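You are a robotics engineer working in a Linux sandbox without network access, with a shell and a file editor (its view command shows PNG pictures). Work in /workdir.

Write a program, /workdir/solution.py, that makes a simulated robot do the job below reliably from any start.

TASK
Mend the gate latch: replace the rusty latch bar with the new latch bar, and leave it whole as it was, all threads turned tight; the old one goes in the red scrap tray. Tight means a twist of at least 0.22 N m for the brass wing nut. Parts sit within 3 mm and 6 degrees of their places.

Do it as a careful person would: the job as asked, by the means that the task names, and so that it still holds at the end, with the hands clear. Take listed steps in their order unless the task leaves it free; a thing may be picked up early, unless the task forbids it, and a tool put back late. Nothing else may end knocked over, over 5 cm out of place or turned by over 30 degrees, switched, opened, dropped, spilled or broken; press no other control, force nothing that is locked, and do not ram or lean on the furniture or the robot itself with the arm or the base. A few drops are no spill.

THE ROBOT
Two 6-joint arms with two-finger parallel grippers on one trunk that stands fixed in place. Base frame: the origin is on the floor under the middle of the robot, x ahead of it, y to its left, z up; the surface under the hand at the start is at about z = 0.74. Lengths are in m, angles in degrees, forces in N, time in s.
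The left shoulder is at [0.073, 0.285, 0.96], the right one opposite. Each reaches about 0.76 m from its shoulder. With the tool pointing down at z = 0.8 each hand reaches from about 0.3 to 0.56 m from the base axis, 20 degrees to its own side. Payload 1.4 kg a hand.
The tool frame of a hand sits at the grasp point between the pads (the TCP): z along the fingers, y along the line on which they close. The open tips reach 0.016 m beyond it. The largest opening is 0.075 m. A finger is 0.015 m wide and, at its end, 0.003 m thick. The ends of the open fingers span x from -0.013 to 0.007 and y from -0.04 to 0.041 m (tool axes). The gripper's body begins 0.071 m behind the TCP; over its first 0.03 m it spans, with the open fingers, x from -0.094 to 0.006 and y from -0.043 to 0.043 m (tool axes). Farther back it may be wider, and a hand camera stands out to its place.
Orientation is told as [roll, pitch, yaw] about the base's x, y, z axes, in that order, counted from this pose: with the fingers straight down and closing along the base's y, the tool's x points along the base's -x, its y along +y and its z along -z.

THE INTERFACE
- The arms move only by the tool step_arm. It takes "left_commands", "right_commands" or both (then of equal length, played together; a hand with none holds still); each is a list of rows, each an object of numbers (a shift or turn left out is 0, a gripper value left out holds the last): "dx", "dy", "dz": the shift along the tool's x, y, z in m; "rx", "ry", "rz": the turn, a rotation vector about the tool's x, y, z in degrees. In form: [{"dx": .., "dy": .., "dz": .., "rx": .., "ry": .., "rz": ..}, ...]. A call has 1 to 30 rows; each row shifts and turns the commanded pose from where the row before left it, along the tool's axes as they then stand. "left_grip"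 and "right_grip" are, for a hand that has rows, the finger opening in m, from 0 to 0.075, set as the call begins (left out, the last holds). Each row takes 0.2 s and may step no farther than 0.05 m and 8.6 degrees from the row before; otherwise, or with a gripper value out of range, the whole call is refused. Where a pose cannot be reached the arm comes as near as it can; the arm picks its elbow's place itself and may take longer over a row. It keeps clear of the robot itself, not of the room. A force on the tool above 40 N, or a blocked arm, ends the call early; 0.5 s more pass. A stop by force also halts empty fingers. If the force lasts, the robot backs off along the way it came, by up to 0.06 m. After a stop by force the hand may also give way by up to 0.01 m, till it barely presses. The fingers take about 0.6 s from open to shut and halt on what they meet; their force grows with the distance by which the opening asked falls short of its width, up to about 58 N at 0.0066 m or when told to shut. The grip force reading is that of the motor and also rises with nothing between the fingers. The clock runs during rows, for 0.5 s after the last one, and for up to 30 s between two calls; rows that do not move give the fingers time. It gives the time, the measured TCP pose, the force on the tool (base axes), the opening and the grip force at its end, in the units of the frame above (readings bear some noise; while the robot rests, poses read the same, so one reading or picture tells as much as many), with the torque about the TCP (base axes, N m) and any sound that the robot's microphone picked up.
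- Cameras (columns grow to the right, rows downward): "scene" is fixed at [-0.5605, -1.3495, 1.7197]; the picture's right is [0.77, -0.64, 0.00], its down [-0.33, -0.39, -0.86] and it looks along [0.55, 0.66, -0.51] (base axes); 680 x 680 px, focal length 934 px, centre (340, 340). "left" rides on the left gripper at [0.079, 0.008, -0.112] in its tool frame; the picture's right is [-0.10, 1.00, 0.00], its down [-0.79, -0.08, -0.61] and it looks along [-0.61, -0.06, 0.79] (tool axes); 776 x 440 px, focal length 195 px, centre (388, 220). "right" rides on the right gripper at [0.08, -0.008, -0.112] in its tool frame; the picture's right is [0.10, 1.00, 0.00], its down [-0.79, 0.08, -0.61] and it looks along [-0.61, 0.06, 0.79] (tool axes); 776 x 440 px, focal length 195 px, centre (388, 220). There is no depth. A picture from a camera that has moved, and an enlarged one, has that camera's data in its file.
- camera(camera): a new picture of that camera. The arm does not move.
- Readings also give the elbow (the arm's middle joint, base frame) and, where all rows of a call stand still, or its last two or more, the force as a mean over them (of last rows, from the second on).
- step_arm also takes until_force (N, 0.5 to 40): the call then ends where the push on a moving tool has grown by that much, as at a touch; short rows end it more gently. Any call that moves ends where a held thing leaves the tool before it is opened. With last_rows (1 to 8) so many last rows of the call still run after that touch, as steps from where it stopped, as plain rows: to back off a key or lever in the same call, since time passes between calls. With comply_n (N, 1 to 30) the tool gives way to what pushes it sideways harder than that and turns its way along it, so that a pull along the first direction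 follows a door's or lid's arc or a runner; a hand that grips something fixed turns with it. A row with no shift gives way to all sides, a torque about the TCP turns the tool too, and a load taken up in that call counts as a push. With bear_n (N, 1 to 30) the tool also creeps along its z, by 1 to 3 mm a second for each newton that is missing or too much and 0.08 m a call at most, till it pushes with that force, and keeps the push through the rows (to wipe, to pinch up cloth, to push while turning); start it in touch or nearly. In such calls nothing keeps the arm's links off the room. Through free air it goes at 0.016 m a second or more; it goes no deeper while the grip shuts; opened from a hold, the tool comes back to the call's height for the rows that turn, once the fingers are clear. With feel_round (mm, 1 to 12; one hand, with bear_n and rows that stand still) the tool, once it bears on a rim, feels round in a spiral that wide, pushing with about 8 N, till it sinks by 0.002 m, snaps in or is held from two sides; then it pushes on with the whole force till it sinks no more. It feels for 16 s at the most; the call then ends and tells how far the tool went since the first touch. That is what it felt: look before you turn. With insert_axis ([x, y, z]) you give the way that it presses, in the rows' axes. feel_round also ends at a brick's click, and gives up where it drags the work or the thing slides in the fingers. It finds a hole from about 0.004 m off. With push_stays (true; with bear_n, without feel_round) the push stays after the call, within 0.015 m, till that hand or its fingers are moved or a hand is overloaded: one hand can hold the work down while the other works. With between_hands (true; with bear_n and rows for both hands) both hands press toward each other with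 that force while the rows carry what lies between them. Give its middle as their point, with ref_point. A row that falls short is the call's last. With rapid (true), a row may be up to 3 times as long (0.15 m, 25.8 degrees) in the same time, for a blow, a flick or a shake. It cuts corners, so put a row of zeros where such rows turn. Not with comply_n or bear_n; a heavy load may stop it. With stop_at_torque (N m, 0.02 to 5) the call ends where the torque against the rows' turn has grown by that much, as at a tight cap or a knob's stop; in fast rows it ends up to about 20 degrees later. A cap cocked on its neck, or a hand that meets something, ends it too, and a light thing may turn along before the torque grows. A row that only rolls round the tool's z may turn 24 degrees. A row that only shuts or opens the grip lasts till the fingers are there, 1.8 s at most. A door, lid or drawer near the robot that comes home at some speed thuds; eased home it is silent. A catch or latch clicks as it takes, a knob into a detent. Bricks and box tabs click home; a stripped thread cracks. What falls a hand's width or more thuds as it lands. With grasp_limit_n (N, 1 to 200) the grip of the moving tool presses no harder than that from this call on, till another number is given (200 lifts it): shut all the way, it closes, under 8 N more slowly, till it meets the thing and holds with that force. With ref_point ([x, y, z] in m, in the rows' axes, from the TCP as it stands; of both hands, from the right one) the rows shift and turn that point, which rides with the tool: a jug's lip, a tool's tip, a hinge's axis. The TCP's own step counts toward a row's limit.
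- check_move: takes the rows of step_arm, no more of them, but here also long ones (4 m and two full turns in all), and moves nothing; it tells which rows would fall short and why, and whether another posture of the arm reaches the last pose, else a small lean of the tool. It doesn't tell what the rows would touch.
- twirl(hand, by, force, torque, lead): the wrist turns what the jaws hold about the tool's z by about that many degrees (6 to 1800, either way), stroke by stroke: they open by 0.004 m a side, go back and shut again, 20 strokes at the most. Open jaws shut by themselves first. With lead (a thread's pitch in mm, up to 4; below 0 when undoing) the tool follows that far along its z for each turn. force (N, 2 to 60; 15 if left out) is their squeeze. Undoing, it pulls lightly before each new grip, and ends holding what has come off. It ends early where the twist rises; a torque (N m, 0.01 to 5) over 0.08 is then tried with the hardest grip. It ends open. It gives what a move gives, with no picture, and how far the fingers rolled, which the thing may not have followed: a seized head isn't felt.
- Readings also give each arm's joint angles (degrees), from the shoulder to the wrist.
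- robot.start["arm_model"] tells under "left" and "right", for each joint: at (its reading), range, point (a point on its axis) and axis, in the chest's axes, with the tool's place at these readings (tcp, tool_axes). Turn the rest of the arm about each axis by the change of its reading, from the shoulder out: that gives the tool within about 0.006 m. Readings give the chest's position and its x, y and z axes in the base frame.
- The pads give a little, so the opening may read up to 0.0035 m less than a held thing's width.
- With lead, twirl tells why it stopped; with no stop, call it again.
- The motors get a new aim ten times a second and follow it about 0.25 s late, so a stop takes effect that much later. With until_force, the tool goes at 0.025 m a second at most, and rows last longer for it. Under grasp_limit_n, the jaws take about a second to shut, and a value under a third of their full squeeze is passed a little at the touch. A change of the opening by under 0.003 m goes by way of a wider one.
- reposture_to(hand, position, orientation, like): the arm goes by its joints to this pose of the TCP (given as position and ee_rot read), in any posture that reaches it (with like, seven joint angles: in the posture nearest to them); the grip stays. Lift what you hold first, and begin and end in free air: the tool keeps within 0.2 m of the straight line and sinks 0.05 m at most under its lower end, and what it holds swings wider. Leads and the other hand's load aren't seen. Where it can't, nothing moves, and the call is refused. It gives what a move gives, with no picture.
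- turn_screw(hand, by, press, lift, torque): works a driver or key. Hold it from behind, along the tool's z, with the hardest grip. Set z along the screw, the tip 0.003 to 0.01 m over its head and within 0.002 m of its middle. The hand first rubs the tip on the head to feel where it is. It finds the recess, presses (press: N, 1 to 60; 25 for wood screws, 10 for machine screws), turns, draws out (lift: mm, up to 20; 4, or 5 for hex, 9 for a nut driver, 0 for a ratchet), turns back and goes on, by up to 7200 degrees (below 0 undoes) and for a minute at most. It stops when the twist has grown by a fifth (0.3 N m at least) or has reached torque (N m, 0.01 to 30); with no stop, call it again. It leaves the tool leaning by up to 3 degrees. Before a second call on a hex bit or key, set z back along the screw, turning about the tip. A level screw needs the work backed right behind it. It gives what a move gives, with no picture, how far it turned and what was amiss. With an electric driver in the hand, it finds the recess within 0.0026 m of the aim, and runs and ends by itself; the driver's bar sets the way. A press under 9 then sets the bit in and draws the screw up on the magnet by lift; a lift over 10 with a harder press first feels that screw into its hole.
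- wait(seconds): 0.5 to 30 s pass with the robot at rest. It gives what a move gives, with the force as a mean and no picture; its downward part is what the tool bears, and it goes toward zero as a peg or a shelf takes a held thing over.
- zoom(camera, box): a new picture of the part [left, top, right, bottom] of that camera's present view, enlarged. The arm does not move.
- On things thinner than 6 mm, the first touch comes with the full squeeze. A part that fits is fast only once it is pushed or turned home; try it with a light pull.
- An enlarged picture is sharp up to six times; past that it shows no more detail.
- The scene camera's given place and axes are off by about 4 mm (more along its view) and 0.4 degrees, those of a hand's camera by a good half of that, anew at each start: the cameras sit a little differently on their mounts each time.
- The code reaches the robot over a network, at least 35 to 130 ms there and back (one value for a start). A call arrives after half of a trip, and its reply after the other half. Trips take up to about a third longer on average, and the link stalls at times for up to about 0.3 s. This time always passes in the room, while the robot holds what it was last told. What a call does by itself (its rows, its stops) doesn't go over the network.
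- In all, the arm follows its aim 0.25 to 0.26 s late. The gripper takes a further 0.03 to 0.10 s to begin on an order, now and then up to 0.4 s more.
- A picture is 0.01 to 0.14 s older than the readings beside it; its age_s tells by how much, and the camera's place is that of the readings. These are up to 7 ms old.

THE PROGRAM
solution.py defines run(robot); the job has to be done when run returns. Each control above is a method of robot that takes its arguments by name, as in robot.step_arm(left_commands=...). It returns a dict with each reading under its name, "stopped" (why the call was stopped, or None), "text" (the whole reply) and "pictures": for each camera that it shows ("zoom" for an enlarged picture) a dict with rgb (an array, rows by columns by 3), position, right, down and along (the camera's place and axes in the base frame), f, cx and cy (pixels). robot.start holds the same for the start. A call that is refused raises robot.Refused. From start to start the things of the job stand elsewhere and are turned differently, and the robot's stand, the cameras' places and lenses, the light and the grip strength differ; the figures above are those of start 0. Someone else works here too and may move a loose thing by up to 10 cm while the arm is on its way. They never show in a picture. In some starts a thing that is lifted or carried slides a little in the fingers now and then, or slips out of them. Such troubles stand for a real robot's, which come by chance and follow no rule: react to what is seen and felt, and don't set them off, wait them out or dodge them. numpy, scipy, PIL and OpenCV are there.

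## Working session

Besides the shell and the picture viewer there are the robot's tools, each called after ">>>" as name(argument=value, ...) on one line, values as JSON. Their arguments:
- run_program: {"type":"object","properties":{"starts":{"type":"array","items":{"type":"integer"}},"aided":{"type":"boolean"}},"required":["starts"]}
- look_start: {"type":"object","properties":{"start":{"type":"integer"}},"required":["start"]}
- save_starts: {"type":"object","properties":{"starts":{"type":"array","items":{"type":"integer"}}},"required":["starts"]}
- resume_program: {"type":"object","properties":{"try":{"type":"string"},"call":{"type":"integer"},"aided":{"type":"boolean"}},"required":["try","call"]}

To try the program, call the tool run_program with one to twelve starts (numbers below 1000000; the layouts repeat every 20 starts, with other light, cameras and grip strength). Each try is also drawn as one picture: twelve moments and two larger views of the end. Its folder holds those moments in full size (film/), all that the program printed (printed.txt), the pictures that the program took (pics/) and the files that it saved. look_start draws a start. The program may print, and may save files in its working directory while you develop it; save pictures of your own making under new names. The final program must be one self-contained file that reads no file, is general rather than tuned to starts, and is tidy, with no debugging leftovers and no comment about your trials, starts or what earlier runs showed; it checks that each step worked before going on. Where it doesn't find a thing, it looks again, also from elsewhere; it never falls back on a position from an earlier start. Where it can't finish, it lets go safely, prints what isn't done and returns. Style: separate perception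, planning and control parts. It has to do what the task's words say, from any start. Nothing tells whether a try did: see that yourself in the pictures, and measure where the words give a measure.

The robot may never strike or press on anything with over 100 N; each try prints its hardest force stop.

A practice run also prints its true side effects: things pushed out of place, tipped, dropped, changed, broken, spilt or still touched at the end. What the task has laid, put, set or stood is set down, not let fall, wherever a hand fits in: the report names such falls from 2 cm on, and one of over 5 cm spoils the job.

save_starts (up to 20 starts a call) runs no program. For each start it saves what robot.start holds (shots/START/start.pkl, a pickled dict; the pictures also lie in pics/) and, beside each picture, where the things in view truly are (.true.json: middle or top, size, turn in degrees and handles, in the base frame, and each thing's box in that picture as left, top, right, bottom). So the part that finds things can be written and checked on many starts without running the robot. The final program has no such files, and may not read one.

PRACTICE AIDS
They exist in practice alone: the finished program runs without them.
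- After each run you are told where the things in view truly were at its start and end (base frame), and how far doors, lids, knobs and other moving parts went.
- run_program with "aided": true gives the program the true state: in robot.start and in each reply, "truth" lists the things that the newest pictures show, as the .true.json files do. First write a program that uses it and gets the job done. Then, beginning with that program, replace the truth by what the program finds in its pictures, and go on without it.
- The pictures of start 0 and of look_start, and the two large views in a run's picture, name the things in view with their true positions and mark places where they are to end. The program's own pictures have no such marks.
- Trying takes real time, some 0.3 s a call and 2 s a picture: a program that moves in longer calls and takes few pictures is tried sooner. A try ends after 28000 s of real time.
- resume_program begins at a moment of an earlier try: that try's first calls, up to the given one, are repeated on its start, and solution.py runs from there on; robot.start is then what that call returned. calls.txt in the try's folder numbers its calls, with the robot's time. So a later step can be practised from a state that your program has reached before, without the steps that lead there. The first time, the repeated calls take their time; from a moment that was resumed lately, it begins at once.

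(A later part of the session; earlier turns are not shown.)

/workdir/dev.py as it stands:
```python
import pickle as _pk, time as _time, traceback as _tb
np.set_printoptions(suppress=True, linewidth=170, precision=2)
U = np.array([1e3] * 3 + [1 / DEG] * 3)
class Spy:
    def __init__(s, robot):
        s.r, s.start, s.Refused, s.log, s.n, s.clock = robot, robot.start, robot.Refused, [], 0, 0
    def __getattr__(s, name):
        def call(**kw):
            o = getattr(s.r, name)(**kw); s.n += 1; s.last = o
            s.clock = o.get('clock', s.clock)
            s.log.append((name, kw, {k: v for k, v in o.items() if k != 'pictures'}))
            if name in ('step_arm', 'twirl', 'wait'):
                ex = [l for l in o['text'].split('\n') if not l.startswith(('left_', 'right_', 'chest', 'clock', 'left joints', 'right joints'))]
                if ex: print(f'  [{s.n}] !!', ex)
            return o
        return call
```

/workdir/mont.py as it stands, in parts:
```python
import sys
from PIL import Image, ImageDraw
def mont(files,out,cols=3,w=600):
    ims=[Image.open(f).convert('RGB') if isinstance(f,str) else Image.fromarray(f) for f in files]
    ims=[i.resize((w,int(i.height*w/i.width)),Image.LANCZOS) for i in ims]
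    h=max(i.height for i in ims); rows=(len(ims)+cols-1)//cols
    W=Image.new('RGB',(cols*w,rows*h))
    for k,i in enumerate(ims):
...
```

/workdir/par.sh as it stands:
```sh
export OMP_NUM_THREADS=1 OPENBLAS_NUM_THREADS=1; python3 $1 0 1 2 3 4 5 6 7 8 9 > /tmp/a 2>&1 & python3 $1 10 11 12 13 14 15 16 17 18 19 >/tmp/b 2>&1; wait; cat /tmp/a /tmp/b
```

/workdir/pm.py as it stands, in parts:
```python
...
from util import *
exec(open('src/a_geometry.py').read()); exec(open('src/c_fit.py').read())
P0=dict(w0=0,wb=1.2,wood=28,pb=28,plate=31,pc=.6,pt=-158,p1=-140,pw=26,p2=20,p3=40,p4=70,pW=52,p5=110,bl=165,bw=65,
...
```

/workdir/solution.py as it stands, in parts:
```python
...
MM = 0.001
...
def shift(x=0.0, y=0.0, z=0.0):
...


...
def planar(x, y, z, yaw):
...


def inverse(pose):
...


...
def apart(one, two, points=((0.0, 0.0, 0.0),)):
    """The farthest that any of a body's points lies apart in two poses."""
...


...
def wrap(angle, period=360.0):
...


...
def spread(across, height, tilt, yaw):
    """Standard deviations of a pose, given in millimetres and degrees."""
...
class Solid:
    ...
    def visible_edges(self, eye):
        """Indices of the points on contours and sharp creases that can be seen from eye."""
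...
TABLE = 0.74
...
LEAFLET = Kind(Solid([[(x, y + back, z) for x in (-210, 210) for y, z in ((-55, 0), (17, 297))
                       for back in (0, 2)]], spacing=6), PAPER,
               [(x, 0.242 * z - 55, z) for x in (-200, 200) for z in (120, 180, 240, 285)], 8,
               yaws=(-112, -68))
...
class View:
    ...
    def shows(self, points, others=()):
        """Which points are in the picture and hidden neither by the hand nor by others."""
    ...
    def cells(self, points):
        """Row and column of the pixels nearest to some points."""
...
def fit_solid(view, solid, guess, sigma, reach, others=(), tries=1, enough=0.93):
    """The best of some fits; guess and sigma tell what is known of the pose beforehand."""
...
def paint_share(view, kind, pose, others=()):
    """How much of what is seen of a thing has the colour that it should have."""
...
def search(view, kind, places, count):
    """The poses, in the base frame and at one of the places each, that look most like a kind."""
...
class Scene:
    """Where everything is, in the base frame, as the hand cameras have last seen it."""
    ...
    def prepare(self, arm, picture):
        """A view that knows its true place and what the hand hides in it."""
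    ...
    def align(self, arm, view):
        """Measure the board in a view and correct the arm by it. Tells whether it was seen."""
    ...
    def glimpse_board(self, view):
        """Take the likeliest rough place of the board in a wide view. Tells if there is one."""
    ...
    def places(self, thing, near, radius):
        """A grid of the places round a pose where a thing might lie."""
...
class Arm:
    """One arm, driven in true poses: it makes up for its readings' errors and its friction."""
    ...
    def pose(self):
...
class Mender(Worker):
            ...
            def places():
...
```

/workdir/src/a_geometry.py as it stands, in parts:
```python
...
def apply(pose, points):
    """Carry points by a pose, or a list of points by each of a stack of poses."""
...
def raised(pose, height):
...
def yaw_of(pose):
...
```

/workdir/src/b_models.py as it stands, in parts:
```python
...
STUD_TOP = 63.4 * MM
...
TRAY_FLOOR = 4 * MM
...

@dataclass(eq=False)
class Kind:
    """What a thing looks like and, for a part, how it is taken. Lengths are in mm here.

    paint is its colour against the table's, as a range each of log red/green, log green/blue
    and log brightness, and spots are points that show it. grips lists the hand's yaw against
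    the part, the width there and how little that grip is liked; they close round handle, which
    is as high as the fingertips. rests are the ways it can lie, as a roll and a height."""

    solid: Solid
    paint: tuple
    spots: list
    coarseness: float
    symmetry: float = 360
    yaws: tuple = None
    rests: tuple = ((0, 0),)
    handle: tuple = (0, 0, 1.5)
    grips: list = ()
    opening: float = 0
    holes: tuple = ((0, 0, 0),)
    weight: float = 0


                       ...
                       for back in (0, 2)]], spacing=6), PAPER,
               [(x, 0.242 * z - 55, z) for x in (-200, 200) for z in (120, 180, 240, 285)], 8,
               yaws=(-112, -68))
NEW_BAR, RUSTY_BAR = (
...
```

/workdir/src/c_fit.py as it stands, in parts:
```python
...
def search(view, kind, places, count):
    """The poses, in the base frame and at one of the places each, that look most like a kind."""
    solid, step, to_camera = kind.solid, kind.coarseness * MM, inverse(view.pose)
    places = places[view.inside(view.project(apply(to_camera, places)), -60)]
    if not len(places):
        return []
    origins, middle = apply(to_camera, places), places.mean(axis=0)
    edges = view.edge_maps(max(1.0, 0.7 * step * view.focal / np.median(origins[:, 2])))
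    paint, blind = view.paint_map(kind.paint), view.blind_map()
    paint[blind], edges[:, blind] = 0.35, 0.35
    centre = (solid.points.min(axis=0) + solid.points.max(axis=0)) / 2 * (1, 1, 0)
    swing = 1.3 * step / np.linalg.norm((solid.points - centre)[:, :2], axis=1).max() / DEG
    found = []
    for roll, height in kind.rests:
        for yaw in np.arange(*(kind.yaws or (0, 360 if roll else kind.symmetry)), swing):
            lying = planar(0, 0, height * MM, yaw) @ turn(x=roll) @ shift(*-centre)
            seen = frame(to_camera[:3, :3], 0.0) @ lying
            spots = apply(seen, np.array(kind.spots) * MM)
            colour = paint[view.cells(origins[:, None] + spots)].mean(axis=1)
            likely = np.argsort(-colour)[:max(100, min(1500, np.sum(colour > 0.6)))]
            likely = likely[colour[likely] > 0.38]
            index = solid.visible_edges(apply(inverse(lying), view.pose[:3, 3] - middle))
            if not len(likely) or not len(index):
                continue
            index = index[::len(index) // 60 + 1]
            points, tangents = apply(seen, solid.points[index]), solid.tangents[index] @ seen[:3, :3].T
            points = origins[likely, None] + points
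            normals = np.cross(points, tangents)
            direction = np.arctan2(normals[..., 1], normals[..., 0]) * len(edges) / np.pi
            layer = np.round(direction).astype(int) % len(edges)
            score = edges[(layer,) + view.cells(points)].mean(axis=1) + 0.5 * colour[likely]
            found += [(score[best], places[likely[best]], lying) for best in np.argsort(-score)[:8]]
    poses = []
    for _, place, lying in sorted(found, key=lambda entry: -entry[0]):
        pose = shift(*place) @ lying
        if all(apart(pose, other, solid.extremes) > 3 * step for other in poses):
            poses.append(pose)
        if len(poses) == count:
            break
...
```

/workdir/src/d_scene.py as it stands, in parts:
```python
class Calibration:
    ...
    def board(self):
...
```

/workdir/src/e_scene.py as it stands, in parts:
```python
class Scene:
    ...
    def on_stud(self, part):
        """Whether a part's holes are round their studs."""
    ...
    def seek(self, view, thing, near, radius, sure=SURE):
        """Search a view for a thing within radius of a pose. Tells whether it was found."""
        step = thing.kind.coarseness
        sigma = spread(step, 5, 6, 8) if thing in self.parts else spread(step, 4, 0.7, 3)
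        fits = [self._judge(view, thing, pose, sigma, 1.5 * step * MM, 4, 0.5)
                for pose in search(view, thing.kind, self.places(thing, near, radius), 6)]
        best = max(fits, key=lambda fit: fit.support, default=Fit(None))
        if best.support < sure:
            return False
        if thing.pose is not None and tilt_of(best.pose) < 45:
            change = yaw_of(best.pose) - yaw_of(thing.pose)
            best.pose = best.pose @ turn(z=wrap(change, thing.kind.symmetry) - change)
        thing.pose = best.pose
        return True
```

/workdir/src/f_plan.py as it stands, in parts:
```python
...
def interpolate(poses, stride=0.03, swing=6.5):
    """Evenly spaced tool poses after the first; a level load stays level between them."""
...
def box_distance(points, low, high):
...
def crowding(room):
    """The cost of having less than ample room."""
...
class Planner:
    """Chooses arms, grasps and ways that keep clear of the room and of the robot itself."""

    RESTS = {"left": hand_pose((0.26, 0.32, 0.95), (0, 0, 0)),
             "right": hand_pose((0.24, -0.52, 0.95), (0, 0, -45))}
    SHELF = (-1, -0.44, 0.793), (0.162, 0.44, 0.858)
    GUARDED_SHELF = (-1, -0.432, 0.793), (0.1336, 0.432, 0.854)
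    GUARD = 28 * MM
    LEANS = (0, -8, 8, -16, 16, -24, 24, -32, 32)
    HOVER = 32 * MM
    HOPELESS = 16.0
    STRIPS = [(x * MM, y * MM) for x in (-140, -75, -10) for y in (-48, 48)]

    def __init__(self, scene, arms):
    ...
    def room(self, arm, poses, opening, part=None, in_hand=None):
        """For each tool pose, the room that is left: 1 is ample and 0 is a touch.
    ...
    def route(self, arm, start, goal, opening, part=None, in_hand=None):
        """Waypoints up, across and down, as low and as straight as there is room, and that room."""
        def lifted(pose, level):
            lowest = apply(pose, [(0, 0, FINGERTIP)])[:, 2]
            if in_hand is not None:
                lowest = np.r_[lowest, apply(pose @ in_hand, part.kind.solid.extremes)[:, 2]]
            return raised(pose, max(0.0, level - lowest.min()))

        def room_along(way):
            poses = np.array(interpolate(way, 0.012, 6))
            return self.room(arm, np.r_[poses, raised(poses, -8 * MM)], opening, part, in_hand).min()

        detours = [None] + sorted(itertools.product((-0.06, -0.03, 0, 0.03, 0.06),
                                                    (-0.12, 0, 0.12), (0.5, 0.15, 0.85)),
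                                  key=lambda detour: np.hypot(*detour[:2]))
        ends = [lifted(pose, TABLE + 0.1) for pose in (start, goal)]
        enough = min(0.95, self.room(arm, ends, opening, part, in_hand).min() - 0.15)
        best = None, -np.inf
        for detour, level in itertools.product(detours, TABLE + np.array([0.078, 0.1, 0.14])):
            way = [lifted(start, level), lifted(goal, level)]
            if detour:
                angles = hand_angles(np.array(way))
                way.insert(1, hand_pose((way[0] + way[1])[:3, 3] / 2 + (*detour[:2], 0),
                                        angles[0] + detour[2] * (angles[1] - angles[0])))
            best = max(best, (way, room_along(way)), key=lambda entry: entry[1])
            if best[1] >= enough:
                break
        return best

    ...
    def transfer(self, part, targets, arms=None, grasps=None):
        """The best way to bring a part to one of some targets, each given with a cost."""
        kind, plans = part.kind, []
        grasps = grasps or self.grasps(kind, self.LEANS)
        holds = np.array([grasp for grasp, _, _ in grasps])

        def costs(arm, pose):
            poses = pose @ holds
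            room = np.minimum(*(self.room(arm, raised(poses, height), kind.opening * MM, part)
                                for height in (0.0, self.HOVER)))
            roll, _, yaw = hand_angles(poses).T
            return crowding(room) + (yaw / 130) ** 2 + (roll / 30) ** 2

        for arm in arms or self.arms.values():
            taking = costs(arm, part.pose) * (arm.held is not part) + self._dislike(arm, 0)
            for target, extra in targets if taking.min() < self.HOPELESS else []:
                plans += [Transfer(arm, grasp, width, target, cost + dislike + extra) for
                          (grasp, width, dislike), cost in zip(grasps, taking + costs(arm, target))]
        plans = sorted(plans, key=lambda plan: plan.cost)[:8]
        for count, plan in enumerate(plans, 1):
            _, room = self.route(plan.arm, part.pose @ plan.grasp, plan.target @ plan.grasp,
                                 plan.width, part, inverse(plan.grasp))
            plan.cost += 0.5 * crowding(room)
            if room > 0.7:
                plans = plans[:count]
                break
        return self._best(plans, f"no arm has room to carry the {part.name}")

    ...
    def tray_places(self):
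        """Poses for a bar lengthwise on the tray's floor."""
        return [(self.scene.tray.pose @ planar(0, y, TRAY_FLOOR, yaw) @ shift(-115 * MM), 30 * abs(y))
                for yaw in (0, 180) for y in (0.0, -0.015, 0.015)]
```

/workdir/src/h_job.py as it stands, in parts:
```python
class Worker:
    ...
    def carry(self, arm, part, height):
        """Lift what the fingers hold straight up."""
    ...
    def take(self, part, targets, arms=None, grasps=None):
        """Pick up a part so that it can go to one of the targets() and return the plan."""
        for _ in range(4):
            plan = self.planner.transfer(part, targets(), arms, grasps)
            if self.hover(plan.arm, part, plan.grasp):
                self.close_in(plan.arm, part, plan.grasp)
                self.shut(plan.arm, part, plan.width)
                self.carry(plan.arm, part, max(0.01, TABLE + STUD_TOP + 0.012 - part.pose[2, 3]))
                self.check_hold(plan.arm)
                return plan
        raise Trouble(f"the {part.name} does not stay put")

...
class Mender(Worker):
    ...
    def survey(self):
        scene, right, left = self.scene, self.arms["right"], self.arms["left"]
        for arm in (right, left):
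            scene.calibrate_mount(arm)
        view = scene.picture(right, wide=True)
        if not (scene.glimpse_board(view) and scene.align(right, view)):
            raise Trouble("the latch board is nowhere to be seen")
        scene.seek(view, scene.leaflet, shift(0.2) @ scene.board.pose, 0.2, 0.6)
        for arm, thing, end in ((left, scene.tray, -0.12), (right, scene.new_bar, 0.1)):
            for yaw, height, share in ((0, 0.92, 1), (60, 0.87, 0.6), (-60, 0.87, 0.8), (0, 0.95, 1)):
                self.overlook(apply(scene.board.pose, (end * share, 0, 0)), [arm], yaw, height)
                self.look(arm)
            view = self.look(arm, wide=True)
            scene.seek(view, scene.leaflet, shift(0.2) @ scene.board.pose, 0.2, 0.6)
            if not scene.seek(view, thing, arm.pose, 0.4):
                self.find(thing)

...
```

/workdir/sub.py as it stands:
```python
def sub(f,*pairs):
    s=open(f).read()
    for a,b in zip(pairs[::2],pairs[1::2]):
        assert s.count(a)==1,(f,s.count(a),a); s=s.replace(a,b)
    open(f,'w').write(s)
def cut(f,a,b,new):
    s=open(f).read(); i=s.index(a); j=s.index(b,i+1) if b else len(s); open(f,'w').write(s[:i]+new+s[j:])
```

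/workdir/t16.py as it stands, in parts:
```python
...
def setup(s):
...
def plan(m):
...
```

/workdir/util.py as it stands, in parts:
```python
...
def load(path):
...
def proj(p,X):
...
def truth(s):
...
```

View /workdir/start0/pics/000_right.png

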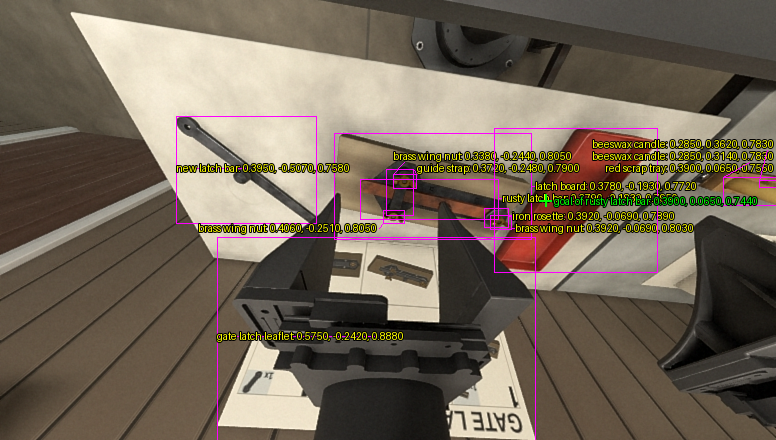

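```bash
cd /workdir && cat > t17.py <<'E'
from t16 import *
np.set_printoptions(precision=0)
for s in range(20):
    m=setup(s); sc=m.scene; T=truth(s)
    f=lambda p:np.r_[p[:2,3]*1e3,yaw_of(p)]
    print(s,'B',f(sc.board.pose),'T',f(sc.tray.pose),'N',apply(sc.new_bar.pose,[(-.015,0,0),(.245,0,0)])[:,:2].ravel()*1e3,'L',f(sc.leaflet.pose),[(n,list(np.round(np.array(t['centre'])*1e3).astype(int).tolist()),np.round(np.array(t['size'])*1e3).astype(int).tolist()) for n,t in T.items() if not any(k in n for k in('latch','nut','strap','rosette','scrap tray'))])
E
python3 t17.py
```

```text
0 B [ 378. -193.  -96.] T [390.  65.   0.] N [ 308. -604.  482. -410.] L [ 575. -242.  -88.] [('beeswax candle', [285, 410, 783], [21, 21, 79])]
1 B [ 347. -125. -112.] T [390. 165.   0.] N [ 297. -421.  557. -411.] L [ 574. -117.  -89.] [('beeswax candle', [285, 462, 783], [21, 21, 79])]
2 B [ 337. -157.  -87.] T [340. 115.   0.] N [ 189. -430.  447. -458.] L [ 498. -186.  -93.] [('beeswax candle', [235, 460, 783], [21, 21, 79])]Traceback (most recent call last):
  File "/workdir/t17.py", line 6, in <module>
    print(s,'B',f(sc.board.pose),'T',f(sc.tray.pose),'N',apply(sc.new_bar.pose,[(-.015,0,0),(.245,0,0)])[:,:2].ravel()*1e3,'L',f(sc.leaflet.pose),[(n,list(np.round(np.array(t['centre'])*1e3).astype(int).tolist()),np.round(np.array(t['size'])*1e3).astype(int).tolist()) for n,t in T.items() if not any(k in n for k in('latch','nut','strap','rosette','scrap tray'))])
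                                                                                                                                                                                                                                       ~^^^^^^^^
KeyError: 'size'
```

View /workdir/shots/5/pics/000_scene.png

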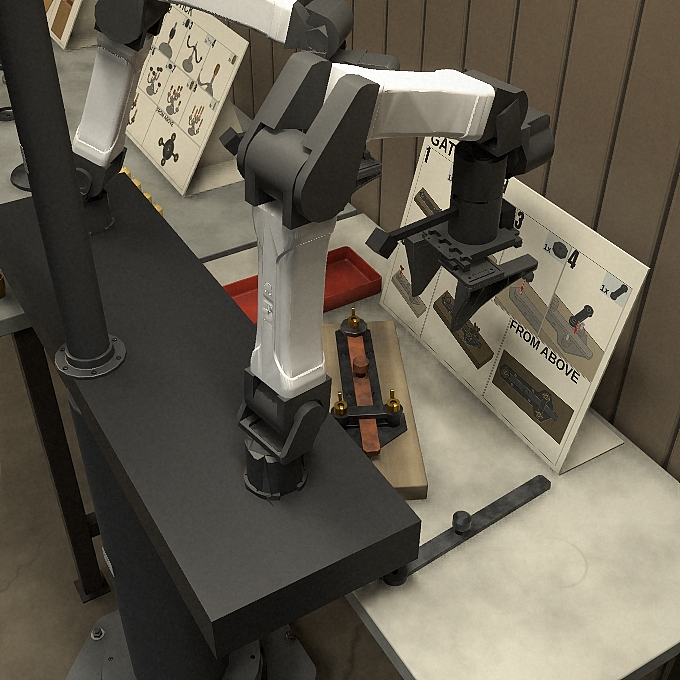

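```bash
cd /workdir && sed -i "s/np.array(t\['size'\])/np.array(t.get('size',[0]))/" t17.py && python3 t17.py; python3 - <<'E'
import json
for s in (0,5,10):
  for c in ['scene','left']:
    print(s,c,[(t['name'],t.get('centre') or t.get('top')) for t in json.load(open(f'/workdir/shots/{s}/pics/000_{c}.true.json'))['things'] if not any(k in t['name'] for k in('latch','nut','strap','rosette','scrap tray'))])
E
```

```text
0 B [ 378. -193.  -96.] T [390.  65.   0.] N [ 308. -604.  482. -410.] L [ 575. -242.  -88.] [('beeswax candle', [285, 410, 783], [21, 21, 79])]
1 B [ 347. -125. -112.] T [390. 165.   0.] N [ 297. -421.  557. -411.] L [ 574. -117.  -89.] [('beeswax candle', [285, 462, 783], [21, 21, 79])]
2 B [ 337. -157.  -87.] T [340. 115.   0.] N [ 189. -430.  447. -458.] L [ 498. -186.  -93.] [('beeswax candle', [235, 460, 783], [21, 21, 79])]
3 B [ 385.   -7. -102.] T [390. 265.   0.] N [ 338. -348.  592. -290.] L [557. -47. -90.] [('beeswax candle', [285, 562, 783], [21, 21, 79]), ('bench light switch', [604, -550, 1151], [0])]
4 B [301. -58. -82.] T [340. 215.   0.] N [ 170. -293.  430. -297.] L [ 515. -101.  -90.] [('beeswax candle', [235, 512, 783], [21, 21, 79])]
5 B [ 265. -155. -116.] T [290. 115.   0.] N [ 137. -407.  397. -385.] L [ 474. -175.  -90.] [('beeswax candle', [185, 412, 783], [21, 21, 79])]
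6 B [ 350. -102.  -88.] T [440. 165.   0.] N [ 508. -298.  314. -472.] L [ 608. -131.  -85.] [('beeswax candle', [335, 510, 783], [21, 21, 79]), ('brass spacer', [205, 450, 757], [26, 26, 34])]
7 B [ 393. -145. -110.] T [440. 115.   0.] N [ 285. -432.  529. -520.] L [ 609. -183.  -89.] [('beeswax candle', [335, 460, 783], [21, 21, 79]), ('brass spacer', [205, 400, 757], [26, 26, 34]), ('brass candle cup', [128, 400, 757], [27, 27, 34])]
8 B [ 293. -280.  -90.] T [340.  65.   0.] N [ 571. -557.  315. -511.] L [ 520. -269.  -89.] [('beeswax candle', [235, 314, 783], [21, 21, 79])]
9 B [ 245. -131.  -82.] T [290. 115.   0.] N [ 378. -526.  160. -384.] L [ 472. -197.  -91.] [('beeswax candle', [185, 412, 783], [21, 21, 79])]
10 B [ 241. -116. -111.] T [290. 215.   0.] N [ 211. -342.  419. -498.] L [467. -81. -85.] []
11 B [358. -81. -61.] T [390. 215.   0.] N [ 295. -344.  547. -406.] L [581. -83. -92.] [('beeswax candle', [285, 512, 783], [21, 21, 79])]
12 B [ 251. -141.  -63.] T [290. 115.   0.] N [ 198. -345.  312. -579.] L [ 466. -181.  -92.] [('beeswax candle', [185, 412, 783], [21, 21, 79])]
13 B [ 430. -139.  -92.] T [440. 165.   0.] N [ 274. -409.  534. -409.] L [ 619. -127.  -94.] [('beeswax candle', [335, 462, 783], [21, 21, 79]), ('brass spacer', [205, 450, 757], [26, 26, 34]), ('brass candle cup', [128, 450, 757], [27, 27, 34])]
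14 B [ 383. -186.  -92.] T [390.  65.   0.] N [ 349. -480.  603. -534.] L [ 543. -224.  -90.] [('beeswax candle', [285, 410, 783], [21, 21, 79]), ('brass spacer', [155, 350, 757], [26, 26, 34])]
15 B [ 271. -155. -108.] T [290. 115.   0.] N [ 191. -457.  427. -567.] L [ 473. -198.  -91.] [('beeswax candle', [185, 412, 783], [21, 21, 79])]
16 B [ 253. -139.  -74.] T [290. 115.   0.] N [ 187. -434.  445. -466.] L [ 475. -182.  -92.] [('beeswax candle', [185, 412, 783], [21, 21, 79])]
17 B [ 408. -137.  -82.] T [440. 115.   0.] N [ 284. -456.  524. -354.] L [ 625. -198.  -89.] [('beeswax candle', [335, 460, 783], [21, 21, 79]), ('brass spacer', [205, 400, 757], [26, 26, 34])]
18 B [ 356. -249.  -95.] T [390.  65.   0.] N [ 241. -455.  495. -509.] L [ 574. -225.  -90.] [('beeswax candle', [285, 410, 783], [21, 21, 79])]
19 B [352. -45. -79.] T [340. 215.   0.] N [ 211. -332.  467. -382.] L [528. -88. -89.] [('beeswax candle', [235, 512, 783], [21, 21, 79])]
0 scene [('beeswax candle', [0.285, 0.314, 0.783]), ('beeswax candle', [0.285, 0.362, 0.783]), ('beeswax candle', [0.285, 0.41, 0.783])]
0 left [('beeswax candle', [0.285, 0.314, 0.783]), ('beeswax candle', [0.285, 0.362, 0.783]), ('beeswax candle', [0.285, 0.41, 0.783])]
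5 scene [('beeswax candle', [0.185, 0.364, 0.783]), ('beeswax candle', [0.185, 0.412, 0.783])]
5 left [('beeswax candle', [0.185, 0.364, 0.783]), ('beeswax candle', [0.185, 0.412, 0.783])]
10 scene []
10 left []
```

```bash
cd /workdir && python3 - <<'E'
from util import *
p=load('shots/5/pics/000_scene.png')
def hit(p,u,v,z):
    d=p['along']+(u-p['cx'])/p['f']*p['right']+(v-p['cy'])/p['f']*p['down']; return p['position']+d*(z-p['position'][2])/d[2]
for u,v,z in((419,518,.854),(419,559,.793),(212,622,.854),(123,171,.854),(550,482,.748),(396,577,.748)): print(hit(p,u,v,z).round(4))
for s in (5,9,10):
    p=load(f'shots/{s}/pics/000_right.png'); im=p['rgb'].copy()
    for x,z,c in((.1336,.854,(255,0,0)),(.162,.854,(0,255,0)),(.1336,.793,(255,255,0)),(.162,.793,(0,255,255))):
        a=proj(p,np.array([(x,-.43,z),(x,0.0,z)])).round().astype(int); cv2.line(im,tuple(a[0]),tuple(a[1]),c)
    Image.fromarray(im).save(f'pics/sh{s}.png')
E
python3 mont.py 1 776 pics/sh5.png pics/sh9.png
```

```text
[ 0.158  -0.4301  0.854 ]
[ 0.1572 -0.4369  0.793 ]
[-0.0832 -0.4324  0.854 ]
[0.1619 0.439  0.854 ]
[ 0.3871 -0.3973  0.748 ]
[ 0.1426 -0.4167  0.748 ]
```

View /workdir/pics/m.png

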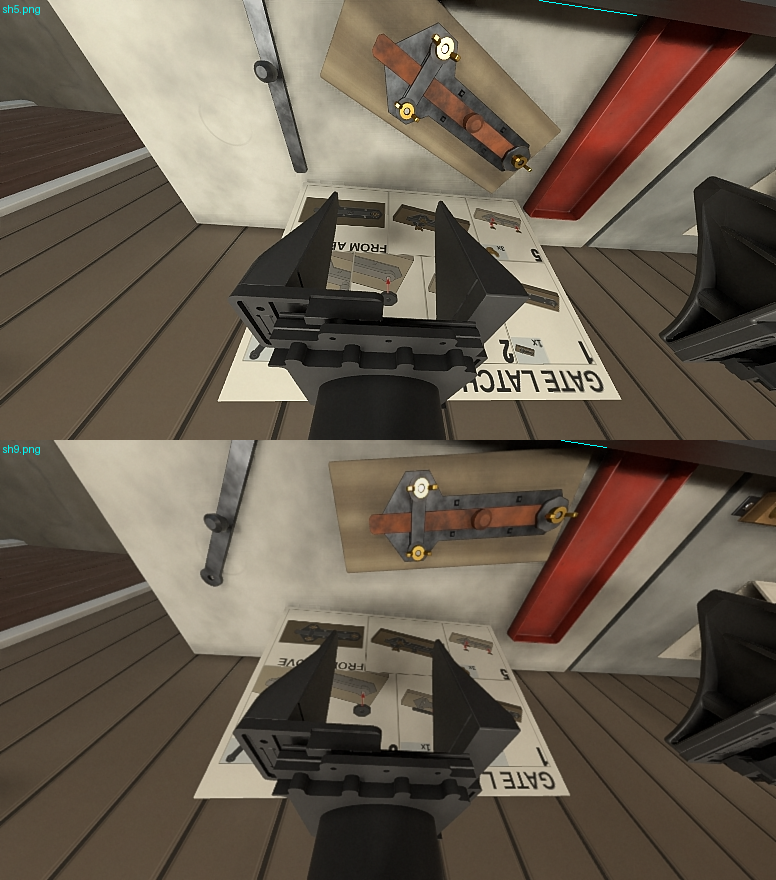

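```bash
cd /workdir && cat > t18.py <<'E'
import pickle,time,sys
from solution import *
from util import truth
np.set_printoptions(suppress=True, linewidth=200, precision=2)
for s in map(int,sys.argv[1:]):
    st=pickle.load(open(f'shots/{s}/start.pkl','rb')); T=truth(s)
    class R: start=st
    sc=Scene(R); a=Arm(R,'right',sc.calibration); v=sc.prepare(a,st['pictures']['right']); t=time.time()
    P=lambda n,dx=0,dy=0:planar(*T[n]['centre'][:2],TABLE,T[n]['yaw']+dy)@shift(dx)
    B=P('latch board'); sc.glimpse_board(v); e=lambda A,B:np.r_[(A-B)[:3,3]*1e3,wrap(yaw_of(A)-yaw_of(B))].round(1)
    sc.align(a,v); L=sc.board.pose@inverse(B)@P('gate latch leaflet'); tc=inverse(v.pose)
    f=fit_solid(v,LEAFLET.solid,tc@L,spread(8,4,.7,3),.012,(),4)
    spots=apply(f.pose,np.array(LEAFLET.spots)*MM); spots=spots[v.shows(spots)]
    logs=np.log((v.rgb[v.cells(spots)]+8)/(v.white+8)); col=np.c_[-np.diff(logs,axis=1),logs.mean(1)]
    c=search(v,LEAFLET,sc.places(sc.leaflet,shift(.2)@sc.board.pose,.2),6)
    print(s,f'{f.support:.2f}',f.count,len(LEAFLET.solid.visible_edges(inverse(f.pose)[:3,3])),e(v.pose@f.pose,L),len(spots),np.median(col,0),f'{paint_share(v,LEAFLET,f.pose):.2f}',[int(apart(p,L,LEAFLET.solid.extremes)*1e3) for p in c])
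E
sh par.sh t18.py
```

```text
0 0.97 75 314 [1.9 3.2 2.5 1.1] 4 [ 0.01  0.01 -0.  ] 1.00 [37, 2, 55, 113, 28, 83]
1 1.00 127 314 [ 2.2  7.9 -1.9 -0. ] 2 [ 0.    0.01 -0.02] 1.00 [163, 130, 265, 168, 82, 125]
2 0.89 165 314 [ 1.   5.8 -0.8 -0. ] 4 [ 0.02  0.03 -0.1 ] 1.00 [13, 21, 74, 47, 112, 86]
3 0.95 246 366 [ 2.1  9.1  1.  -0.6] 4 [ 0.02  0.01 -0.06] 1.00 [165, 148, 91, 40, 68, 28]
4 0.92 167 314 [ 2.   4.4 -1.2 -0.4] 5 [ 0.    0.01 -0.02] 1.00 [5, 20, 34, 97, 48, 35]
5 0.94 195 314 [ 0.4  6.8 -3.2  0.3] 5 [ 0.01  0.03 -0.15] 1.00 [15, 19, 53, 65, 67, 110]
6 0.96 72 314 [ 0.5 -2.1  1.   0.9] 2 [-0.01  0.02 -0.03] 1.00 [112, 125, 85, 117, 122, 138]
7 0.94 77 314 [2.6 2.6 1.  0.5] 3 [0.   0.02 0.06] 1.00 [163, 14, 33, 93, 42, 53]
8 0.85 116 314 [ 1.8  4.9 -1.  -0. ] 3 [ 0.01  0.02 -0.01] 1.00 [11, 19, 161, 20, 68, 48]
9 0.90 194 314 [-0.1  4.2 -4.9 -0.5] 5 [0.   0.02 0.02] 1.00 [15, 22, 26, 52, 153, 53]
10 0.82 189 314 [ 0.5 -3.3 -1.   0.7] 5 [ 0.01  0.04 -0.34] 0.62 [9, 28, 173, 64, 67, 94]
11 0.88 91 314 [ 4.1 -2.  -2.4  0.4] 3 [ 0.01  0.02 -0.07] 1.00 [7, 38, 23, 135, 109, 62]
12 0.96 175 314 [ 0.1  7.1 -3.7  0.5] 4 [ 0.02  0.04 -0.13] 1.00 [25, 50, 99, 114, 24, 62]
13 0.99 90 314 [ 2.8  5.8 -2.1  0.6] 2 [ 0.01  0.01 -0.06] 1.00 [133, 56, 70, 93, 88, 53]
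14 0.84 136 314 [ 0.8  5.  -2.8 -0.5] 2 [ 0.01  0.03 -0.1 ] 1.00 [152, 62, 29, 37, 181, 157]
15 0.92 205 314 [-0.3  6.  -3.5 -1.1] 5 [ 0.01  0.02 -0.08] 1.00 [19, 158, 34, 58, 25, 82]
16 0.96 148 314 [ 1.1  8.5 -3.1  0.1] 3 [0.01 0.02 0.02] 1.00 [13, 64, 34, 39, 71, 18]
17 0.97 75 314 [2.9 1.6 0.7 0.6] 2 [0.01 0.01 0.02] 1.00 [113, 94, 23, 33, 33, 182]
18 0.98 121 314 [ 1.7  6.6 -2.7  0.2] 2 [ 0.01  0.02 -0.06] 1.00 [204, 5, 35, 75, 178, 43]
19 0.89 111 314 [ 2.1 -4.9 -1.2 -0.5] 1 [-0.01  0.01  0.1 ] 1.00 [112, 51, 93, 165, 58, 94]
```

```bash
cd /workdir && python3 - <<'E'
from sub import *
sub('src/b_models.py',
'''    and log brightness, and spots are points that show it. grips lists the hand's yaw against
    the part, the width there and how little that grip is liked; they close round handle, which
    is as high as the fingertips. rests are the ways it can lie, as a roll and a height."""''',
'''    and log brightness; spots are points that show it and beside points that do not. grips lists
    the hand's yaw against the part, the width there and how little that grip is liked; they close
    round handle, which is as high as the fingertips. rests are the ways it can lie, as a roll and
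    a height. least_seen is the share of its edges that has to be in view to know it by."""''',
'''    symmetry: float = 360
''','''    beside: list = ()
    least_seen: float = 0.5
    symmetry: float = 360
''',
'''               [(x, 0.242 * z - 55, z) for x in (-200, 200) for z in (120, 180, 240, 285)], 8,
               yaws=(-112, -68))''','''               leaflet_border(-12), 8, leaflet_border(12), least_seen=0.18, yaws=(-112, -68))''',
'''@dataclass(eq=False)
class Kind:''','''def leaflet_border(margin):
    """Points along the upper part of the leaflet's outline, so far outside it."""
    sides = [(side * (210 + margin), z) for side in (-1, 1) for z in range(80, 290, 25)]
    top = [(x, 297 + margin) for x in range(-195, 196, 39)]
    return [(x, 0.242 * z - 55, z) for x, z in sides + top]


@dataclass(eq=False)
class Kind:''')
sub('src/c_fit.py',
'''    paint[blind], edges[:, blind] = 0.35, 0.35
''','''    paint = np.array([paint, 1 - paint])
    paint[:, blind], edges[:, blind] = 0.35, 0.35
    outside = np.repeat([0, 1], [len(kind.spots), len(kind.beside)])
''',
'''            spots = apply(seen, np.array(kind.spots) * MM)
            colour = paint[view.cells(origins[:, None] + spots)].mean(axis=1)
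''','''            spots = apply(seen, np.array([*kind.spots, *kind.beside]) * MM)
            colour = paint[(outside,) + view.cells(origins[:, None] + spots)]
            if kind.beside:
                colour = np.minimum(*np.split(colour, 2, axis=1))
            colour = colour.mean(axis=1)
''','+ 0.5 * colour[likely]','+ (2.0 if kind.beside else 0.5) * colour[likely]')
sub('src/e_scene.py','1.5 * step * MM, 4, 0.5)','1.5 * step * MM, 4, thing.kind.least_seen)')
E
sh mk.sh; sh par.sh t18.py | cut -d']' -f3-; sh par.sh t15.py
```

```text
 1.00 [256, 108, 40, 23, 277, 285]
 1.00 [158, 133, 171, 31, 49, 88]
 1.00 [38, 58, 47, 93, 23, 32]
 1.00 [99, 51, 42, 74, 155, 97]
 0.73 [7, 84, 21, 35, 62, 81]
 0.88 [7, 52, 112, 103, 101, 110]
 1.00 [20, 141, 184, 125, 121, 126]
 1.00 [44, 90, 69, 40, 163, 75]
 0.92 [32, 5, 173, 158, 126, 196]
 0.79 [40, 15, 12, 47, 49, 67]
 0.83 [12, 24, 124, 17, 107, 60]
 0.86 [48, 9, 41, 71, 30, 27]
 0.93 [44, 18, 44, 60, 50, 17]
 1.00 [63, 167, 136, 21, 130, 66]
 0.98 [38, 44, 105, 118, 66, 73]
 0.92 [63, 13, 72, 102, 136, 92]
 1.00 [68, 66, 69, 13, 65, 31]
 1.00 [145, 121, 112, 94, 33, 141]
 0.94 [9, 75, 54, 46, 138, 139]
 1.00 [72, 140, 24, 94, 114, 63]
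0 [15.7 12.8 -1.7] 0.7s True [-0.2 -1.2 -2. ] 1.6s | [1.5 3.2 1.3] 0.97 0.5s | [-1.3  6.  -0.2] 0.94 0.9s | [ 4.5 -4.8 -0.8] 0.87 4.6s 
1 [ 3.2  1.1 -2.5] 0.7s True [ 8.8  3.3 -1.3] 0.4s | [ 2.   8.2 -0.1] 0.99 0.8s | [ -1.6   6.3 179.9] 0.97 0.8s | [ 2.1 -0.7  0.5] 0.87 4.3s 
2 [ 5.3 -1.4  2.8] 0.8s True [-5.3  0.2  0.6] 0.8s | [ 1.   5.9 -0. ] 0.89 0.9s | [  0.5   7.4 179.7] 0.95 0.9s | [ 0.  -2.   0.5] 0.94 4.1s 
3 [-15.3   0.    1. ] 0.6s True [5.8 2.6 1.6] 1.2s | [15.  31.1 -1. ] 0.92 0.9s | [ 12.   23.3 179.5] 0.93 0.9s | [ 42.5 -11.1  -1.2] 0.69 3.6s 
4 [-1.4  9.  -2.2] 0.6s True [ 6.9 -1.7 -2.5] 0.4s | [ 1.8  4.4 -0.3] 0.92 0.9s | [  2.3   6.5 179.7] 0.97 0.8s | [ 0.7 -1.6  0.1] 0.95 4.0s 
5 [-4.1 -2.5  1.5] 0.6s True [ 7.3  3.8 -0.4] 0.4s | [0.4 6.8 0.3] 0.94 0.9s | [-13.3  12.9   0.1] 0.89 1.0s | [1.  0.  0.1] 0.94 3.7s 
6 [7.2 9.5 0.4] 0.6s True [-7.2 -1.5 -0.1] 0.3s | [-0.5 -2.1  1.3] 0.95 0.5s | [  4.6   8.7 178.7] 0.92 0.9s | [-0.4 -3.  -0.6] 0.85 3.6s 
7 [16.2 13.1 -1.1] 0.5s True [-8.6 -0.1 -1.5] 1.6s | [-13.3   3.3  -0.5] 0.73 0.7s | [ -1.2   8.1 179.5] 0.89 0.9s | [ 3.6 -0.6  0.1] 0.87 3.9s 
8 [-9.6 -0.8 -4.3] 0.6s True [13.   4.5 -4. ] 0.3s | [ 1.4  5.  -0. ] 0.85 0.7s | [  6.9  14.4 179.2] 0.92 0.9s | [ -71.6 -291.5  -47. ] 0.77 3.6s 
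9 [-5.9 -5.5  1.1] 0.6s True [3.5 3.5 0.3] 0.7s | [-0.1  4.2 -0.5] 0.90 0.8s | [-8.8 11.6 -0.5] 0.89 0.9s | [-1.  -2.1 -0.2] 0.86 3.3s 
10 [ -1.  -12.2  -0.1] 0.6s True [ 4.2  1.3 -0.2] 0.4s | [-0.5  6.   0.7] 0.89 0.8s | [  -1.7    4.8 -179.8] 0.86 0.9s | [ 0.6 -1.6  0.8] 0.95 4.0s 
11 [-14.6  -7.6   0.3] 0.7s True [ 9.5 -1.9  1.4] 0.3s | [ 4.1 -1.9  0.3] 0.89 0.8s | [ 1.4  4.1 -0.8] 0.95 0.8s | [-1.1 -1.  -0.5] 0.92 4.1s 
12 [-1.2 -6.9  2.3] 0.6s True [-15.9   3.1   2.3] 1.6s | [0.3 7.2 0.5] 0.96 0.8s | [ 6.  17.3  0.1] 0.93 1.0s | [ 0.4 -1.8  1. ] 0.94 4.1s 
13 [-6.3 -3.7  1.1] 0.6s True [11.1  4.9  0.9] 0.4s | [3.1 6.  0.6] 0.98 0.7s | [  0.3   6.  179.2] 0.93 1.0s | [-0.4  0.3 -0.7] 0.89 4.0s 
14 [-15.9   4.7   4.4] 0.6s True [ 2.6 -2.1  3.1] 0.4s | [23.2 10.3  6.8] 0.75 0.8s | [  6.2  10.5 179.4] 0.88 1.0s | [ 0.7 -1.6 -0.4] 0.81 4.3s 
15 [-0.7  3.7  3.6] 0.7s True [-0.6  1.   1.3] 0.5s | [-0.7  3.8 -0.9] 0.93 0.9s | [ 7.9 16.8 -0.5] 0.98 0.8s | [-2.7 -0.4 -0.6] 0.94 3.6s 
16 [32.  17.4 -6.9] 0.6s True [ 0.4  1.9 -5.1] 0.8s | [0.4 8.7 0.1] 0.96 0.8s | [ 1.5 13.7  0.5] 0.91 0.9s | [3.1 0.4 0.2] 0.94 4.3s 
17 [-9.9 12.1  1.1] 0.6s True [ 1.3 -2.4  1.7] 0.3s | [2.5 2.3 0.3] 0.97 0.7s | [ 0.7  4.3 -0.5] 0.94 0.8s | [-0.1 -1.2 -0.6] 0.89 3.7s 
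18 [ 9.7 -5.5  0.7] 0.6s True [-0.4  3.8  0.7] 0.3s | [1.8 6.5 0.2] 0.98 0.7s | [ -0.4   6.3 179.6] 0.96 0.7s | [ 0.7  0.3 -0.1] 0.94 3.6s 
19 [-9.5 -0.9 -1.9] 0.6s True [11.8 -4.  -0.9] 0.3s | [ 2.2 -5.  -0.5] 0.90 0.8s | [  0.2   4.8 179.5] 0.94 0.8s | [-1.4 -1.8 -0.2] 0.84 4.2s 
```

```bash
cd /workdir && python3 - <<'E'
from sub import *
sub('src/f_plan.py',
'''        detours = [None] + sorted(''','''        def worth_of(sidestep):
            aside = shift(*sidestep) @ start
            poses = interpolate([start, aside, raised(aside, 0.08)], 0.008)
            return self.room(arm, poses, opening, part, in_hand).min() - 4 * np.hypot(*sidestep)

        way_out = []
        if in_hand is not None and (start @ in_hand)[2, 3] < TABLE + 0.025:
            start = lifted(start, TABLE + 0.012)
            if worth_of((0, 0)) < 0.8:
                sidesteps = itertools.product(np.arange(6) * 0.02, np.arange(-3, 3) * 0.02)
                way_out = [start, shift(*max(sidesteps, key=worth_of)) @ start]
                start = way_out[-1]
        detours = [None] + sorted(''',
'''            best = max(best, (way, room_along(way)), key=lambda entry: entry[1])''',
'''            best = max(best, (way_out + way, room_along(way)), key=lambda entry: entry[1])''',
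'''        """Waypoints up, across and down, as low and as straight as there is room, and that room."""''',
'''        """Waypoints up, across and down, as low and as straight as there is room, and that room.

        A load that lies partly under the robot's shelf is first drawn out from there."""''',
'''        return [(self.scene.tray.pose @ planar(0, y, TRAY_FLOOR, yaw) @ shift(-115 * MM), 30 * abs(y))
                for yaw in (0, 180) for y in (0.0, -0.015, 0.015)]''',
'''        places = itertools.product((0.0, -0.009, 0.009), (0.0, -0.015, 0.015), (0, 180))
        return [(self.scene.tray.pose @ planar(x, y, TRAY_FLOOR, yaw) @ shift(-115 * MM),
                 30 * np.hypot(x, y)) for x, y, yaw in places]''',
'''SHELF = (-1, -0.44, 0.793), (0.162, 0.44, 0.858)''','''SHELF = (-1, -0.44, 0.793), (0.16, 0.44, 0.858)''',
'''            for target, extra in targets if taking.min() < self.HOPELESS else []:
''','''            for target, extra in targets if taking.min() < self.HOPELESS else []:
                passing = apply(target, kind.solid.extremes) * (1, 1, 0) + (0, 0, self.SHELF[0][2])
                extra += crowding(box_distance(passing, *self.SHELF).min() / 0.012)
''')
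sub('src/h_job.py',
'''                self.carry(plan.arm, part, max(0.01, TABLE + STUD_TOP + 0.012 - part.pose[2, 3]))
''','''                stud = TABLE + STUD_TOP - part.pose[2, 3] if self.scene.on_stud(part) else 0.0
                self.carry(plan.arm, part, stud + 0.012)
''','''        scene.seek(view, scene.leaflet, shift(0.2) @ scene.board.pose, 0.2, 0.6)
        for arm, thing''','''        scene.seek(view, scene.leaflet, shift(0.2) @ scene.board.pose, 0.2, 0.65)
        for arm, thing''','''            scene.seek(view, scene.leaflet, shift(0.2) @ scene.board.pose, 0.2, 0.6)
            if not''','''            scene.seek(view, scene.leaflet, shift(0.2) @ scene.board.pose, 0.2, 0.82)
            if not''')
E
sh mk.sh; sh par.sh t16.py | sed 's/|r.*|rus/ rus/; s/|l.*|rus/ rus/'; python3 - <<'E'
import pickle
l=pickle.load(open('/workdir/runs/008_start13/log.pkl','rb'))
o=[x for x in l if x[0]=='zoom'][-1][2]; print(o.keys()); print(o['truth'][:4] if isinstance(o['truth'],list) else o['truth'])
o=[x for x in l if x[0]=='step_arm'][-1][2]; print(o.keys()); print(o['text']); print(o.get('truth'))
E
tail -12 dev.py
```

```text
0 rus r0 y24>-60 c0.5|new r0 y78>-66 c1.4 4s
1 rus l-8 y-7>-75 c1.1|new r0 y77>-37 c1.0 4s
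2 rus r0 y33>-60 c0.5|new r0 y69>-12 c0.4 4s
3|l-8 /90 c3.2>[-140.  -48.]c0.3  rus l0 y3>-75 c0.4|new r-8 y88>-27 c1.2* 5s
4 rus l0 y-7>75 c0.9|new r0 y74>-7 c0.9 4s
5 rus r0 y19>-45 c2.1 r0.7|new r0 y80>-41 c0.5* 5s
6 rus l0 y17>-75 c0.9|new r0 y-48>2 c0.6 4s
7 rus r-24 y-35>75 c1.9*|new r0 y70>-20 c0.3 5s
8 rus r0 y-15>75 c0.4|new r0 y-85>15 c0.5* 5s
9 rus r0 y53>-45 c2.2 r0.7|new r0 y-108>23 c0.8* 4s
10 rus l0 y-6>-75 c1.4|new r0 y53>-21 c0.7 4s
11 rus l0 y14>75 c0.9|new r0 y61>14 c0.8 4s
12 rus l0 y12>75 c1.9|new r0 y26>27 c0.6 4s
13 rus l-24 y-17>75 c2.4|new r0 y75>-17 c0.9 4s
14 rus r0 y28>-60 c1.1|new r-8 y48>-32 c0.7* 5s
15 rus r0 y27>-45 c2.1 r0.7|new r0 y65>-18 c0.3 4s
16 rus l0 y1>75 c1.8|new r0 y68>1 c0.9 4s
17 rus r-16 y-22>60 c1.7|new r0 y98>-7 c0.6 4s
18 rus r0 y25>-60 c0.5|new r0 y63>-20 c0.3 4s
19 rus l0 y-4>75 c0.9|new r0 y64>-4 c0.8 4s
dict_keys(['stopped', 'text', '2.16 times; it has an f, cx and cy of its own', 'truth'])
[{'name': 'latch board', 'centre': [0.43, -0.139, 0.772], 'size': [0.33, 0.13, 0.064], 'yaw': -92.0, 'tilt': 0, 'foot_top_z': [0.74, 0.803]}, {'name': 'new latch bar', 'centre': [0.404, -0.409, 0.758], 'size': [0.26, 0.03, 0.037], 'yaw': 0.0, 'tilt': 0, 'foot_top_z': [0.74, 0.777]}, {'name': 'iron rosette', 'centre': [0.435, -0.014, 0.789], 'size': [0.038, 0.038, 0.008], 'yaw': -92.0, 'tilt': 0, 'foot_top_z': [0.785, 0.793]}, {'name': 'guide strap', 'centre': [0.428, -0.194, 0.79], 'size': [0.094, 0.026, 0.008], 'yaw': -2.0, 'tilt': 0, 'foot_top_z': [0.786, 0.794]}]
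dict_keys(['stopped', 'text', 'clock', 'left_position', 'left_ee_rot', 'left_wrist_force', 'left_ft_torque', 'left_opening', 'left_gripper_force', 'left_joint angles', 'left_elbow', 'right_position', 'right_ee_rot', 'right_wrist_force', 'right_ft_torque', 'right_opening', 'right_gripper_force', 'right_joint angles', 'right_elbow', "right joints allow a turn about the tool's z of", 'chest position', 'chest axes', 'truth'])
clock: 392.7
left_position: [0.2772, 0.3031, 0.9468]
left_ee_rot: [0.2, 0.5, 0.1]
left_wrist_force: [0.3, 0.1, 0.3]
left_ft_torque: [0.04, 0.01, 0.02]
left_opening: 0.0749
left_gripper_force: 0.1
left_joint angles: [-0.5, -1.3, 0.0, 113.6, 68.3, 90.2, -0.4]
left_elbow: [0.0741, 0.2999, 1.224]
right_position: [0.3925, -0.1952, 0.873]
right_ee_rot: [-0.6, 3.1, 8.4]
right_wrist_force: [0.1, 0.4, -1.0]
right_ft_torque: [0.01, -0.05, 0.01]
right_opening: 0.0464
right_gripper_force: 0.1
right_joint angles: [16.5, 32.9, 0.0, 87.3, 63.0, 90.2, 8.1]
right_elbow: [0.217, -0.254, 1.182]
right joints allow a turn about the tool's z of: [110.0, -130.0]
chest position: [-0.0, -0.0, 0.9601]
chest axes: [[1.0, 0.0, 0.0], [0.0, 1.0, 0.0], [0.0, 0.0, 1.0]]
[{'name': 'latch board', 'centre': [0.43, -0.139, 0.772], 'size': [0.33, 0.13, 0.064], 'yaw': -92.0, 'tilt': 0, 'foot_top_z': [0.74, 0.803]}, {'name': 'new latch bar', 'centre': [0.404, -0.409, 0.758], 'size': [0.26, 0.03, 0.037], 'yaw': 0.0, 'tilt': 0, 'foot_top_z': [0.74, 0.777]}, {'name': 'iron rosette', 'centre': [0.435, -0.014, 0.789], 'size': [0.038, 0.038, 0.008], 'yaw': -92.0, 'tilt': 0, 'foot_top_z': [0.785, 0.793]}, {'name': 'guide strap', 'centre': [0.428, -0.194, 0.79], 'size': [0.094, 0.026, 0.008], 'yaw': -2.0, 'tilt': 0, 'foot_top_z': [0.786, 0.794]}, {'name': 'brass wing nut', 'centre': [0.435, -0.014,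 0.803], 'size': [0.036, 0.017, 0.021], 'yaw': -92.0, 'tilt': 0, 'foot_top_z': [0.793, 0.814]}, {'name': 'brass wing nut', 'centre': [0.394, -0.193, 0.805], 'size': [0.036, 0.017, 0.021], 'yaw': -80.0, 'tilt': 0, 'foot_top_z': [0.794, 0.815]}, {'name': 'brass wing nut', 'centre': [0.462, -0.195, 0.805], 'size': [0.036, 0.017, 0.021], 'yaw': -92.0, 'tilt': 0, 'foot_top_z': [0.794, 0.815]}, {'name': 'rusty latch bar', 'centre': [0.43, -0.129, 0.795], 'size': [0.26, 0.03, 0.037], 'yaw': -92.0, 'tilt': 0, 'foot_top_z': [0.777, 0.814]}, {'name': 'red scrap tray', 'top': [0.44, 0.165, 0.744], 'size': [0.1, 0.29], 'yaw': -90.0}, {'name': 'beeswax candle', 'centre': [0.335, 0.414, 0.783], 'size': [0.021, 0.021, 0.079], 'yaw': -90.0, 'tilt': 0, 'foot_top_z': [0.744, 0.823]}, {'name': 'gate latch leaflet', 'centre': [0.619, -0.127, 0.888], 'size': [0.42, 0.115, 0.296], 'yaw': -94.0, 'tilt': 0, 'foot_top_z': [0.74, 1.036]}, {'name': 'beeswax candle', 'centre': [0.335, 0.462, 0.783], 'size': [0.021, 0.021, 0.079], 'yaw': -90.0, 'tilt': 0, 'foot_top_z': [0.744, 0.823]}, {'name': 'brass spacer', 'centre': [0.205, 0.45, 0.757], 'size': [0.026, 0.026, 0.034], 'yaw': -90.0, 'tilt': 0, 'foot_top_z': [0.74, 0.774]}, {'name': 'beeswax candle', 'centre': [0.335, 0.51, 0.783], 'size': [0.021, 0.021, 0.079], 'yaw': -90.0, 'tilt': 0, 'foot_top_z': [0.744, 0.823]}, {'name': 'brass candle cup', 'centre': [0.128, 0.45, 0.757], 'size': [0.027, 0.027, 0.034], 'yaw': -90.0, 'tilt': 0, 'foot_top_z': [0.74, 0.774]}, {'name': 'red scrap tray', 'centre': [0.44, 0.165, 0.755], 'size': [0.11, 0.3, 0.03], 'yaw': -90.0, 'tilt': 0, 'foot_top_z': [0.74, 0.77]}]
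    def __init__(s, robot):
        s.r, s.start, s.Refused, s.log, s.n, s.clock = robot, robot.start, robot.Refused, [], 0, 0
    def __getattr__(s, name):
        def call(**kw):
            o = getattr(s.r, name)(**kw); s.n += 1; s.last = o
            s.clock = o.get('clock', s.clock)
            s.log.append((name, kw, {k: v for k, v in o.items() if k != 'pictures'}))
            if name in ('step_arm', 'twirl', 'wait'):
                ex = [l for l in o['text'].split('\n') if not l.startswith(('left_', 'right_', 'chest', 'clock', 'left joints', 'right joints'))]
                if ex: print(f'  [{s.n}] !!', ex)
            return o
        return call
```

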